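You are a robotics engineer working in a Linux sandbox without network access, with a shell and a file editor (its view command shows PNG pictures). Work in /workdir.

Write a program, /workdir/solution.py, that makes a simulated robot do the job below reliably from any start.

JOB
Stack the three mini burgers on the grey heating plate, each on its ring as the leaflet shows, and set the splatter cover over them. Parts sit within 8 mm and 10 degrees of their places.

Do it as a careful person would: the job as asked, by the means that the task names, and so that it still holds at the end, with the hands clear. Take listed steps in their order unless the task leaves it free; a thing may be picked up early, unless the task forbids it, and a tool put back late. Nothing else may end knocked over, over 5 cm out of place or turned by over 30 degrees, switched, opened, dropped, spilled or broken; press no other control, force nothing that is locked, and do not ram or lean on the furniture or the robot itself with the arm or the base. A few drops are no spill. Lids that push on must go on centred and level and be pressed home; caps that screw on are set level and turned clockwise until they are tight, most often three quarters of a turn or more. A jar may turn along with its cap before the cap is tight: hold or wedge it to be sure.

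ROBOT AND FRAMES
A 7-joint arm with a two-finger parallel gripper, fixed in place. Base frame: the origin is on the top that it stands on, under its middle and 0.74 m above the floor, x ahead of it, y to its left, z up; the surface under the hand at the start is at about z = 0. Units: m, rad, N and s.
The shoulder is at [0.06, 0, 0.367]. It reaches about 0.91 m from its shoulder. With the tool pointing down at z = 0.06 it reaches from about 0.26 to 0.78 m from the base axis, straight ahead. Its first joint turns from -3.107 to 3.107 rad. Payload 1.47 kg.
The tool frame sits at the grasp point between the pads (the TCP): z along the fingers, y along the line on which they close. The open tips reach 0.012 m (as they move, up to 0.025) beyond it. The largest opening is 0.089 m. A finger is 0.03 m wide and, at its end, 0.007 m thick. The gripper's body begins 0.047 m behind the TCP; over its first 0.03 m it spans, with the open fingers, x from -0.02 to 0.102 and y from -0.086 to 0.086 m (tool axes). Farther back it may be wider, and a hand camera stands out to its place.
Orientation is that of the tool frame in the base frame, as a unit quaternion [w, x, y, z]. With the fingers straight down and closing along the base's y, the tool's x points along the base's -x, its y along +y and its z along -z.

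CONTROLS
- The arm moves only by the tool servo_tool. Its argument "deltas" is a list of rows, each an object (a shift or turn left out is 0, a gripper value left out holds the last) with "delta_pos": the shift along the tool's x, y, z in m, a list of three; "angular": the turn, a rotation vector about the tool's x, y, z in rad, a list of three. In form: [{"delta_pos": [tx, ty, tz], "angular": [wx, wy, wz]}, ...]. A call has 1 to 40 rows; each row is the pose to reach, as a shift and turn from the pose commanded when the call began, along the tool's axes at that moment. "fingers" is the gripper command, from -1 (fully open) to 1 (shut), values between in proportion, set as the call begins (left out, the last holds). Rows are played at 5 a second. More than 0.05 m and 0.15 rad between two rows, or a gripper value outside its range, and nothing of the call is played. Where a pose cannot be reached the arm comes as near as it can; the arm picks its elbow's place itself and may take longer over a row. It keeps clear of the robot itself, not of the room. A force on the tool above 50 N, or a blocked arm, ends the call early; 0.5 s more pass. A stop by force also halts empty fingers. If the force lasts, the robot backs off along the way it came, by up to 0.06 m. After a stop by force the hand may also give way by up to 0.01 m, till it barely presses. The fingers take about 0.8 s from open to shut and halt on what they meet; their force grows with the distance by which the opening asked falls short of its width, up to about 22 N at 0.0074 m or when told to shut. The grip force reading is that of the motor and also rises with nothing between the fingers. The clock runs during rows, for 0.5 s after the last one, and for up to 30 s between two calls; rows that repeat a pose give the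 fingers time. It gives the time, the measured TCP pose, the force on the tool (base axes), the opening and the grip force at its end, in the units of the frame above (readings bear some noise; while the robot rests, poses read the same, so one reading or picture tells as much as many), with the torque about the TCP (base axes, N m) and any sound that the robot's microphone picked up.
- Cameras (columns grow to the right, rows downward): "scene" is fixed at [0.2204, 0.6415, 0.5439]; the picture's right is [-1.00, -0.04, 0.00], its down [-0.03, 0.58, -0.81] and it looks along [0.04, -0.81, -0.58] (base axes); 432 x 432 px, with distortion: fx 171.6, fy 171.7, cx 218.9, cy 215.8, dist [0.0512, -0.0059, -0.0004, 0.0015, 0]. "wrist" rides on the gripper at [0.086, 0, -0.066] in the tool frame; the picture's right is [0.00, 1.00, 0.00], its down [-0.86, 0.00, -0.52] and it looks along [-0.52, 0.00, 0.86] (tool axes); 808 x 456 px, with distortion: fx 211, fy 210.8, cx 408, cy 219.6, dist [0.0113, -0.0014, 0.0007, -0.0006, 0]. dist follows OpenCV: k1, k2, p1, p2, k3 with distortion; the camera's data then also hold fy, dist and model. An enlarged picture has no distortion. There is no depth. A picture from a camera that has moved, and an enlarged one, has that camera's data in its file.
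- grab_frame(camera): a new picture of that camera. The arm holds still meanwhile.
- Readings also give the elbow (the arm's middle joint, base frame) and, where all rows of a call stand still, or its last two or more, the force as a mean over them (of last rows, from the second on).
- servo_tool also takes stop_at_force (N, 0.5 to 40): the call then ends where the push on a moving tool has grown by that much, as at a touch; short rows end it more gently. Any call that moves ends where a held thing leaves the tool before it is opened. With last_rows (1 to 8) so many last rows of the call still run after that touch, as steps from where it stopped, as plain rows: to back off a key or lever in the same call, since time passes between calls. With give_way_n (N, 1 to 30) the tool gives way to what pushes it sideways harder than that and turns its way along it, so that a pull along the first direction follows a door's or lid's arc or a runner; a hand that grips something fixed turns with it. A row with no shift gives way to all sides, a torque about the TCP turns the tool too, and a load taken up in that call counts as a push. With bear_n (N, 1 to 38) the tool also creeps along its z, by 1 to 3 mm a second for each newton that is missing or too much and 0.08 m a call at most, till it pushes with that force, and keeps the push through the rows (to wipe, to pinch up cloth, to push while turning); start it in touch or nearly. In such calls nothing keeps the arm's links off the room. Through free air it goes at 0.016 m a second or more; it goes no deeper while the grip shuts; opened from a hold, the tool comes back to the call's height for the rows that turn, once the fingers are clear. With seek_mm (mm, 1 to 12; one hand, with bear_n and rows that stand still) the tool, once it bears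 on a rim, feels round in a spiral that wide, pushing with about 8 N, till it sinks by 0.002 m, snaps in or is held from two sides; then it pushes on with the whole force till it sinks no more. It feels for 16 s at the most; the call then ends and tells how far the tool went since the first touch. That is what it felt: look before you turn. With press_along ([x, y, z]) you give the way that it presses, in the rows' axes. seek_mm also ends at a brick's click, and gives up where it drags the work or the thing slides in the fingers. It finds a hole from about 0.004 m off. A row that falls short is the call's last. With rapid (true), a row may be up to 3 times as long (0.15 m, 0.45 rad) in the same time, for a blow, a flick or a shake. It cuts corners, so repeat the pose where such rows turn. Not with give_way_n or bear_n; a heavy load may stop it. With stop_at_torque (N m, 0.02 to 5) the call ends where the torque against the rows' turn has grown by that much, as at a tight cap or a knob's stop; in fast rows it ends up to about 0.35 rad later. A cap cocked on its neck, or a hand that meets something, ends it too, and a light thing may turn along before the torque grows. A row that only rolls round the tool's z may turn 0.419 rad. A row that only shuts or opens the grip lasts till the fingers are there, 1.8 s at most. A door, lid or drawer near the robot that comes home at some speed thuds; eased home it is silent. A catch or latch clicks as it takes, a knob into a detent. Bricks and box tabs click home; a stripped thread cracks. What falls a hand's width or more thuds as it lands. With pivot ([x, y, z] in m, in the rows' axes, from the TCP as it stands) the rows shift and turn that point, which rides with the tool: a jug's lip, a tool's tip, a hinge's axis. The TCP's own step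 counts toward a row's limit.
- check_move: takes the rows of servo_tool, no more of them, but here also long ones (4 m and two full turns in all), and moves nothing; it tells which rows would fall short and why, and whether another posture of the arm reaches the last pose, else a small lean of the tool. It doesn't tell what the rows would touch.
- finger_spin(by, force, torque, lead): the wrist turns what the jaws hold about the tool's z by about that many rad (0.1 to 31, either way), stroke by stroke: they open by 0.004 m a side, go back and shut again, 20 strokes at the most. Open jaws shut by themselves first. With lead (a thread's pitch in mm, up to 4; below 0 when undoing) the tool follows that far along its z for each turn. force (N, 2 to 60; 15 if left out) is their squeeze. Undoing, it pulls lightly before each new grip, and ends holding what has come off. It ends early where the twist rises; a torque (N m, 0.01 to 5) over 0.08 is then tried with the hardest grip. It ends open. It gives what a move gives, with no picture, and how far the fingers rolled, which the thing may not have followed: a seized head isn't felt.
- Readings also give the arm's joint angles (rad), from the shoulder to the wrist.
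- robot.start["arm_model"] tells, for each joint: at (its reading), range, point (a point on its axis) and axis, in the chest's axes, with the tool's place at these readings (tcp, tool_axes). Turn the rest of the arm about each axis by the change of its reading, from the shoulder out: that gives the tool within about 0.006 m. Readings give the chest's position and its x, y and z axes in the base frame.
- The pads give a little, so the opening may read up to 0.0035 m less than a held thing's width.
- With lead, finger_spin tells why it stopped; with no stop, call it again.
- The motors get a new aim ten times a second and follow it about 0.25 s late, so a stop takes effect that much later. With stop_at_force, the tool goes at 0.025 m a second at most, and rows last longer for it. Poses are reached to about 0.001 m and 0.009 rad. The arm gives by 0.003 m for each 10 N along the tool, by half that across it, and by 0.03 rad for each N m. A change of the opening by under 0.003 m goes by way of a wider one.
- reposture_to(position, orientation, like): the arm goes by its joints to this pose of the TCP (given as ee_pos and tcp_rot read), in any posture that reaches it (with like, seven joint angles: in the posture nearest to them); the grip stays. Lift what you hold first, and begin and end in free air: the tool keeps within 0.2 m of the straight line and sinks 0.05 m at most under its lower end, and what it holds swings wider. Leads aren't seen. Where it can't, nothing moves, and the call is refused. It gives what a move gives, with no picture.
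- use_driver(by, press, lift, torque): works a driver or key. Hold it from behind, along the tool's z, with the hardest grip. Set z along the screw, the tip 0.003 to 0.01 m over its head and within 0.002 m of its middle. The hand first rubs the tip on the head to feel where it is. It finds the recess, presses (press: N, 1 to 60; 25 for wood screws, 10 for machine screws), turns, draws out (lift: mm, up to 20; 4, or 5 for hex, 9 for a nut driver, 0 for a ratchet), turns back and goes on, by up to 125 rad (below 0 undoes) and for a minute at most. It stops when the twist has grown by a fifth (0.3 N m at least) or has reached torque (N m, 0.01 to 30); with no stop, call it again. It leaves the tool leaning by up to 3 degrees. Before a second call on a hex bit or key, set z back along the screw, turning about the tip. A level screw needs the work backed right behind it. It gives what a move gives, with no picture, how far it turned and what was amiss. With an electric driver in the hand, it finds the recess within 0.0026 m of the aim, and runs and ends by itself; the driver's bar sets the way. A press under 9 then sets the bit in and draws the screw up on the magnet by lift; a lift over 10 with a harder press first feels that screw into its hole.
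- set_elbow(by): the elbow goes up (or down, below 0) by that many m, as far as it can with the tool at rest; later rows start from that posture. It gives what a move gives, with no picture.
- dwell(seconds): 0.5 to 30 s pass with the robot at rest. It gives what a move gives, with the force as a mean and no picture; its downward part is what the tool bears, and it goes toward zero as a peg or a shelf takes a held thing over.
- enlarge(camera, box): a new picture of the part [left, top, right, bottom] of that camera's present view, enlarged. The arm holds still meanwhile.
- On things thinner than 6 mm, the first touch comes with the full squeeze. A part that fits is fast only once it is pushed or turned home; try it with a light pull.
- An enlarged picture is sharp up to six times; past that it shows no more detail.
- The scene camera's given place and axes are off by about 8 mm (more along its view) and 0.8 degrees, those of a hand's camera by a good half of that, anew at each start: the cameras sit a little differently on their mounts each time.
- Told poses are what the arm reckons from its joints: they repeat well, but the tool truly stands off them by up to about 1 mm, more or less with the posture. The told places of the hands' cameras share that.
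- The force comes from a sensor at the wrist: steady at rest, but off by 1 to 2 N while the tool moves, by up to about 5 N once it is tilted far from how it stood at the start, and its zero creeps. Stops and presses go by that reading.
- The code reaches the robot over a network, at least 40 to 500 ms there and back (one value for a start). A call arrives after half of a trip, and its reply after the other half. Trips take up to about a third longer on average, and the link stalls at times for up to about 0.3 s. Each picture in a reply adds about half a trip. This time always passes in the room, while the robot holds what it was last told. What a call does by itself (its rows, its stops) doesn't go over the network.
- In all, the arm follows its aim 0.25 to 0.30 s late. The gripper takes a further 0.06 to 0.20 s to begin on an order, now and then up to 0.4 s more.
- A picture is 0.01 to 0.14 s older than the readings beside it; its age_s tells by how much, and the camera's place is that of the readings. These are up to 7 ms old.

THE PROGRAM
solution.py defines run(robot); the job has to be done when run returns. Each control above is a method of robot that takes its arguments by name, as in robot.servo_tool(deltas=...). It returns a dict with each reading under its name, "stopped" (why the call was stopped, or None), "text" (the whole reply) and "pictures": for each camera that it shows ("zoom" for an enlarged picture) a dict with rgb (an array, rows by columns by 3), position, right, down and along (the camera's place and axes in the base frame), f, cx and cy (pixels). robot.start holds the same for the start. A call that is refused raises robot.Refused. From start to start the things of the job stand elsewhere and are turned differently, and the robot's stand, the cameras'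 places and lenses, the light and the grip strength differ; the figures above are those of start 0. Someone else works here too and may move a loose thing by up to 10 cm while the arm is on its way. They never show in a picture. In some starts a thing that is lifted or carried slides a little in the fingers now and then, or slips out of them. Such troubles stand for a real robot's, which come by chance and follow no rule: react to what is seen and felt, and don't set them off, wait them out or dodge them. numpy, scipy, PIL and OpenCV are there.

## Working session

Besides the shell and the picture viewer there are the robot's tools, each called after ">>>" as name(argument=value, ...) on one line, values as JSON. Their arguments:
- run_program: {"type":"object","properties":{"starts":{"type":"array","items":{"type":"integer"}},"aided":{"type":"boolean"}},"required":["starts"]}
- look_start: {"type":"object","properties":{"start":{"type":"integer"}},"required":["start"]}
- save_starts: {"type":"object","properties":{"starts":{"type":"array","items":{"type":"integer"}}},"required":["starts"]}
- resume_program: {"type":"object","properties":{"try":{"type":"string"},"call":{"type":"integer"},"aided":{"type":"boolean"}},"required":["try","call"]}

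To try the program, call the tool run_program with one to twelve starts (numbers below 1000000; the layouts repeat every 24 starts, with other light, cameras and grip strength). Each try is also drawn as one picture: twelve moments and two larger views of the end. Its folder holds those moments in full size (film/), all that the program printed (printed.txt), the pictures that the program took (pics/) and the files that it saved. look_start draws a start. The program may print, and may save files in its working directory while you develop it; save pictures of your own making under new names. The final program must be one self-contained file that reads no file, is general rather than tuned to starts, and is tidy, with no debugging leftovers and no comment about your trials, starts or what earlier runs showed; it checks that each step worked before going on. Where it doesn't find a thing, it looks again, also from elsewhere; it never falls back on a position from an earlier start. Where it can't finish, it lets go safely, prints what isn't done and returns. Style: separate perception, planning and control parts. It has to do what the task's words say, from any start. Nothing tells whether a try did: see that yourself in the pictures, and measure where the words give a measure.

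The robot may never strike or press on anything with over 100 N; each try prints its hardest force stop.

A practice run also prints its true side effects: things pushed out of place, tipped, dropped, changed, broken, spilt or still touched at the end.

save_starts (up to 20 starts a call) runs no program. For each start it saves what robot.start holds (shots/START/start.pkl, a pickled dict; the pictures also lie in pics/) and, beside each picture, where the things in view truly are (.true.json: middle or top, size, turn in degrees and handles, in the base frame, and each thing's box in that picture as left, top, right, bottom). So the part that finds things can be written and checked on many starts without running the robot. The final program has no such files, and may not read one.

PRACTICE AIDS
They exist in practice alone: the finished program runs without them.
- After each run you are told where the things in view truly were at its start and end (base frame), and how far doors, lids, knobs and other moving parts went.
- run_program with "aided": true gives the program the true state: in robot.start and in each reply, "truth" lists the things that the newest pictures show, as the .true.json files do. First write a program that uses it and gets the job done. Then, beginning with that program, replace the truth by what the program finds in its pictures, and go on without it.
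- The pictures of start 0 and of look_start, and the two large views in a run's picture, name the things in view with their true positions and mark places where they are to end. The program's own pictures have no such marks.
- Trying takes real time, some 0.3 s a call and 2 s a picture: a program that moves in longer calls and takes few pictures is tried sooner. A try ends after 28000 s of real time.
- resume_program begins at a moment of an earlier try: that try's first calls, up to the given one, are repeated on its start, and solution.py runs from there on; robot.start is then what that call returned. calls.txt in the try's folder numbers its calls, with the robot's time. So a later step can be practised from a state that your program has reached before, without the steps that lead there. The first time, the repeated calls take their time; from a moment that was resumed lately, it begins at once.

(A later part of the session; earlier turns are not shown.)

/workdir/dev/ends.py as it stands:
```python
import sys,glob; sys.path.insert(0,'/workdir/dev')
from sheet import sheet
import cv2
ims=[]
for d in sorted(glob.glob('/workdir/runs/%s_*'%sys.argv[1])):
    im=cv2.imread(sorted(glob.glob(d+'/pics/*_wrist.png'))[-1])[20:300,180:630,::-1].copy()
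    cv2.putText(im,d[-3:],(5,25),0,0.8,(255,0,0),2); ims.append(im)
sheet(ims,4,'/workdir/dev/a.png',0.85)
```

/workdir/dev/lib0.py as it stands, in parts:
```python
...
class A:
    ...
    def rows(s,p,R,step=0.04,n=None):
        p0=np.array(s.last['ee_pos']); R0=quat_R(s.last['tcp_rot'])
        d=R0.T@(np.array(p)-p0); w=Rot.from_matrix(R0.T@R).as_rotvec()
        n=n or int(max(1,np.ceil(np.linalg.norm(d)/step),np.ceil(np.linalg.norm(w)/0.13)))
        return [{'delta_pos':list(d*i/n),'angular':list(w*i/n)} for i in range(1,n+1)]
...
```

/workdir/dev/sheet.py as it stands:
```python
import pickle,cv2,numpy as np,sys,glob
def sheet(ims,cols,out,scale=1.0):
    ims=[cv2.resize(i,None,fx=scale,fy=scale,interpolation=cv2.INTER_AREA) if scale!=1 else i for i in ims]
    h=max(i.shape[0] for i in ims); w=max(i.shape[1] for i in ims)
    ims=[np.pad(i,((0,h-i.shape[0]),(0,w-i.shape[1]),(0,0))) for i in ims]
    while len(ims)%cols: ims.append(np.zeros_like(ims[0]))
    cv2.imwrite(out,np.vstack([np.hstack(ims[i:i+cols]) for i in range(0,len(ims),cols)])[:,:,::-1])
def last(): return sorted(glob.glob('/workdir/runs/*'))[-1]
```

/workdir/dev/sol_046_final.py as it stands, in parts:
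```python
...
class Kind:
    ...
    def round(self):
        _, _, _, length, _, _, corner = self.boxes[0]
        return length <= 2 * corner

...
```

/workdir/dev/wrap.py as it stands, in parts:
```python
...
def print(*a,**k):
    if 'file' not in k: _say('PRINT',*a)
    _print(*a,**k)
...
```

```bash
cd /workdir && python dev/ends.py 047 && python - <<'E'
import glob,json,cv2,numpy as np,sys
sys.path.insert(0,'dev')
from sheet import sheet
ims=[]
for s in (457,460):
    d=f'runs/047_start{s}'; rows=[]
    for f in sorted(glob.glob(d+'/pics/*_wrist.json')):
        j=json.load(open(f)); p=np.array(j['position']); a=np.array(j['along'])
        if abs(p[2]-0.30)<0.012 and abs(a[2]+0.97)<0.015:
            im=cv2.imread(f[:-4]+'png').astype(float); red=(im[...,2]>2.2*im[...,1])&(im[...,2]>2.2*im[...,0])&(im[...,2]>50)
            n,lab,st,c=cv2.connectedComponentsWithStats(red.astype(np.uint8))
            best=None
            for k in range(1,n):
                if st[k,4]<150: continue
                ray=a+np.array(j['right'])*(c[k,0]-j['cx'])/j['f']+np.array(j['down'])*(c[k,1]-j['cy'])/j['f']
                q=p+ray*(0.095-p[2])/ray[2]; dd=np.hypot(c[k,0]-408,c[k,1]-150)
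                if best is None or dd<best[0]: best=(dd,q)
            if best: rows.append((f[-14:-11],best[1][:2].round(3).tolist()))
    print(s,rows)
E
md5sum solution.py dev/sol_046_final.py runs/046_start444/solution.py runs/047_start467/solution.py; grep -c "not in the hand" runs/04[67]_*/printed.txt | grep -v ":0" | sed 's/runs\///; s/\/printed.txt//' | tr '\n' ' '; echo; grep -n -i -E "truth|open\(|pickle|np\.load|imwrite|trial|start [0-9]" solution.py; awk 'length>100' solution.py | wc -l
```

```text
457 [('051', [0.423, -0.209]), ('086', [0.462, -0.165]), ('138', [0.462, -0.165]), ('164', [0.462, -0.165]), ('186', [0.462, -0.165]), ('207', [0.462, -0.164]), ('237', [0.462, -0.165]), ('257', [0.462, -0.165]), ('278', [0.462, -0.165]), ('298', [0.462, -0.165]), ('318', [0.462, -0.165]), ('339', [0.462, -0.165]), ('365', [0.462, -0.165]), ('385', [0.462, -0.165]), ('406', [0.462, -0.165])]
460 [('051', [0.462, -0.078]), ('075', [0.469, -0.049]), ('126', [0.47, -0.048]), ('152', [0.47, -0.048]), ('173', [0.47, -0.048]), ('197', [0.47, -0.048]), ('219', [0.47, -0.048]), ('242', [0.47, -0.048]), ('264', [0.47, -0.048]), ('287', [0.47, -0.048]), ('309', [0.47, -0.048]), ('330', [0.47, -0.048]), ('355', [0.47, -0.048]), ('378', [0.47, -0.048]), ('400', [0.47, -0.048])]
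6d63e584deb6fcd3606ccc997e0dfb3b  solution.py
6d63e584deb6fcd3606ccc997e0dfb3b  dev/sol_046_final.py
6d63e584deb6fcd3606ccc997e0dfb3b  runs/046_start444/solution.py
6d63e584deb6fcd3606ccc997e0dfb3b  runs/047_start467/solution.py
046_start448:2 046_start450:1 046_start453:1 046_start455:1 047_start456:1 047_start458:1 047_start462:1 047_start464:1 047_start466:1 047_start467:2 
0
```

View /workdir/dev/a.png

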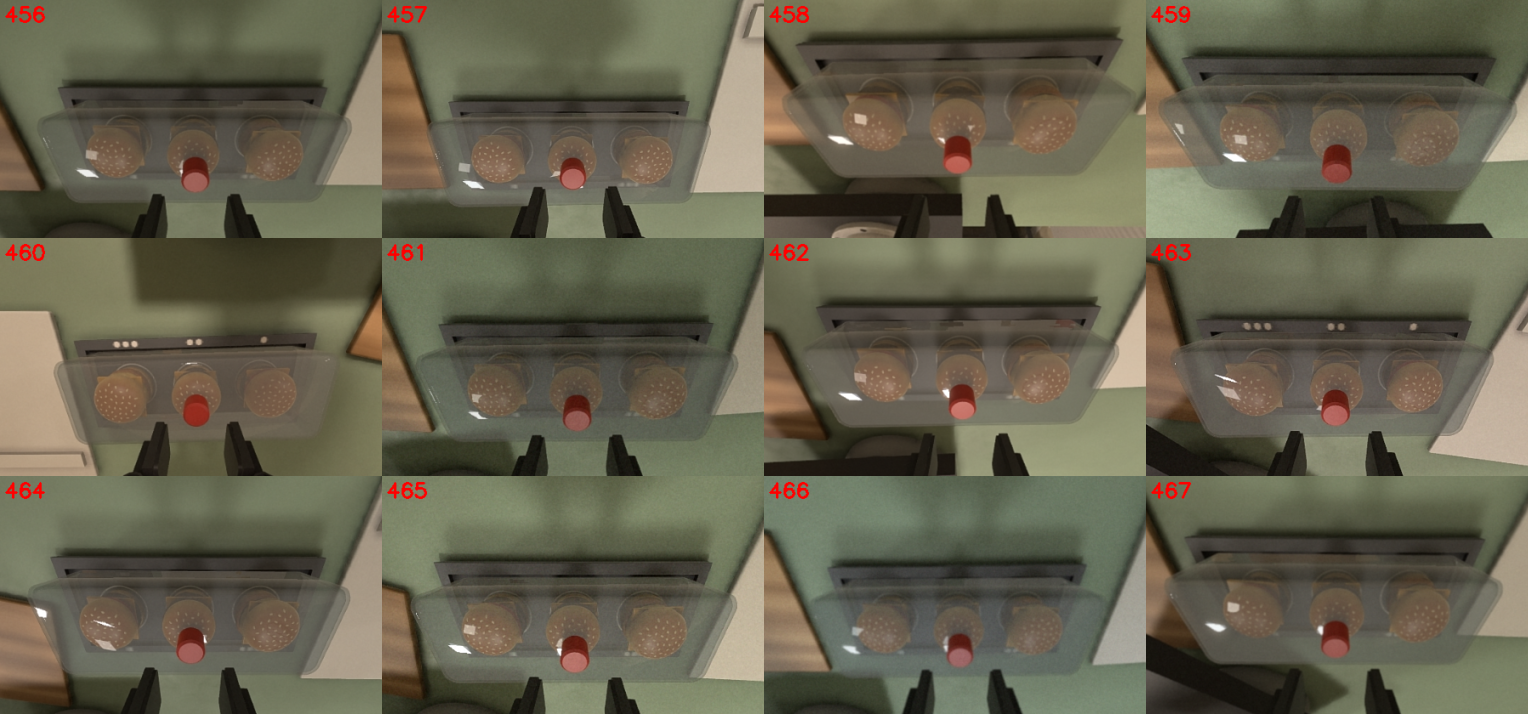

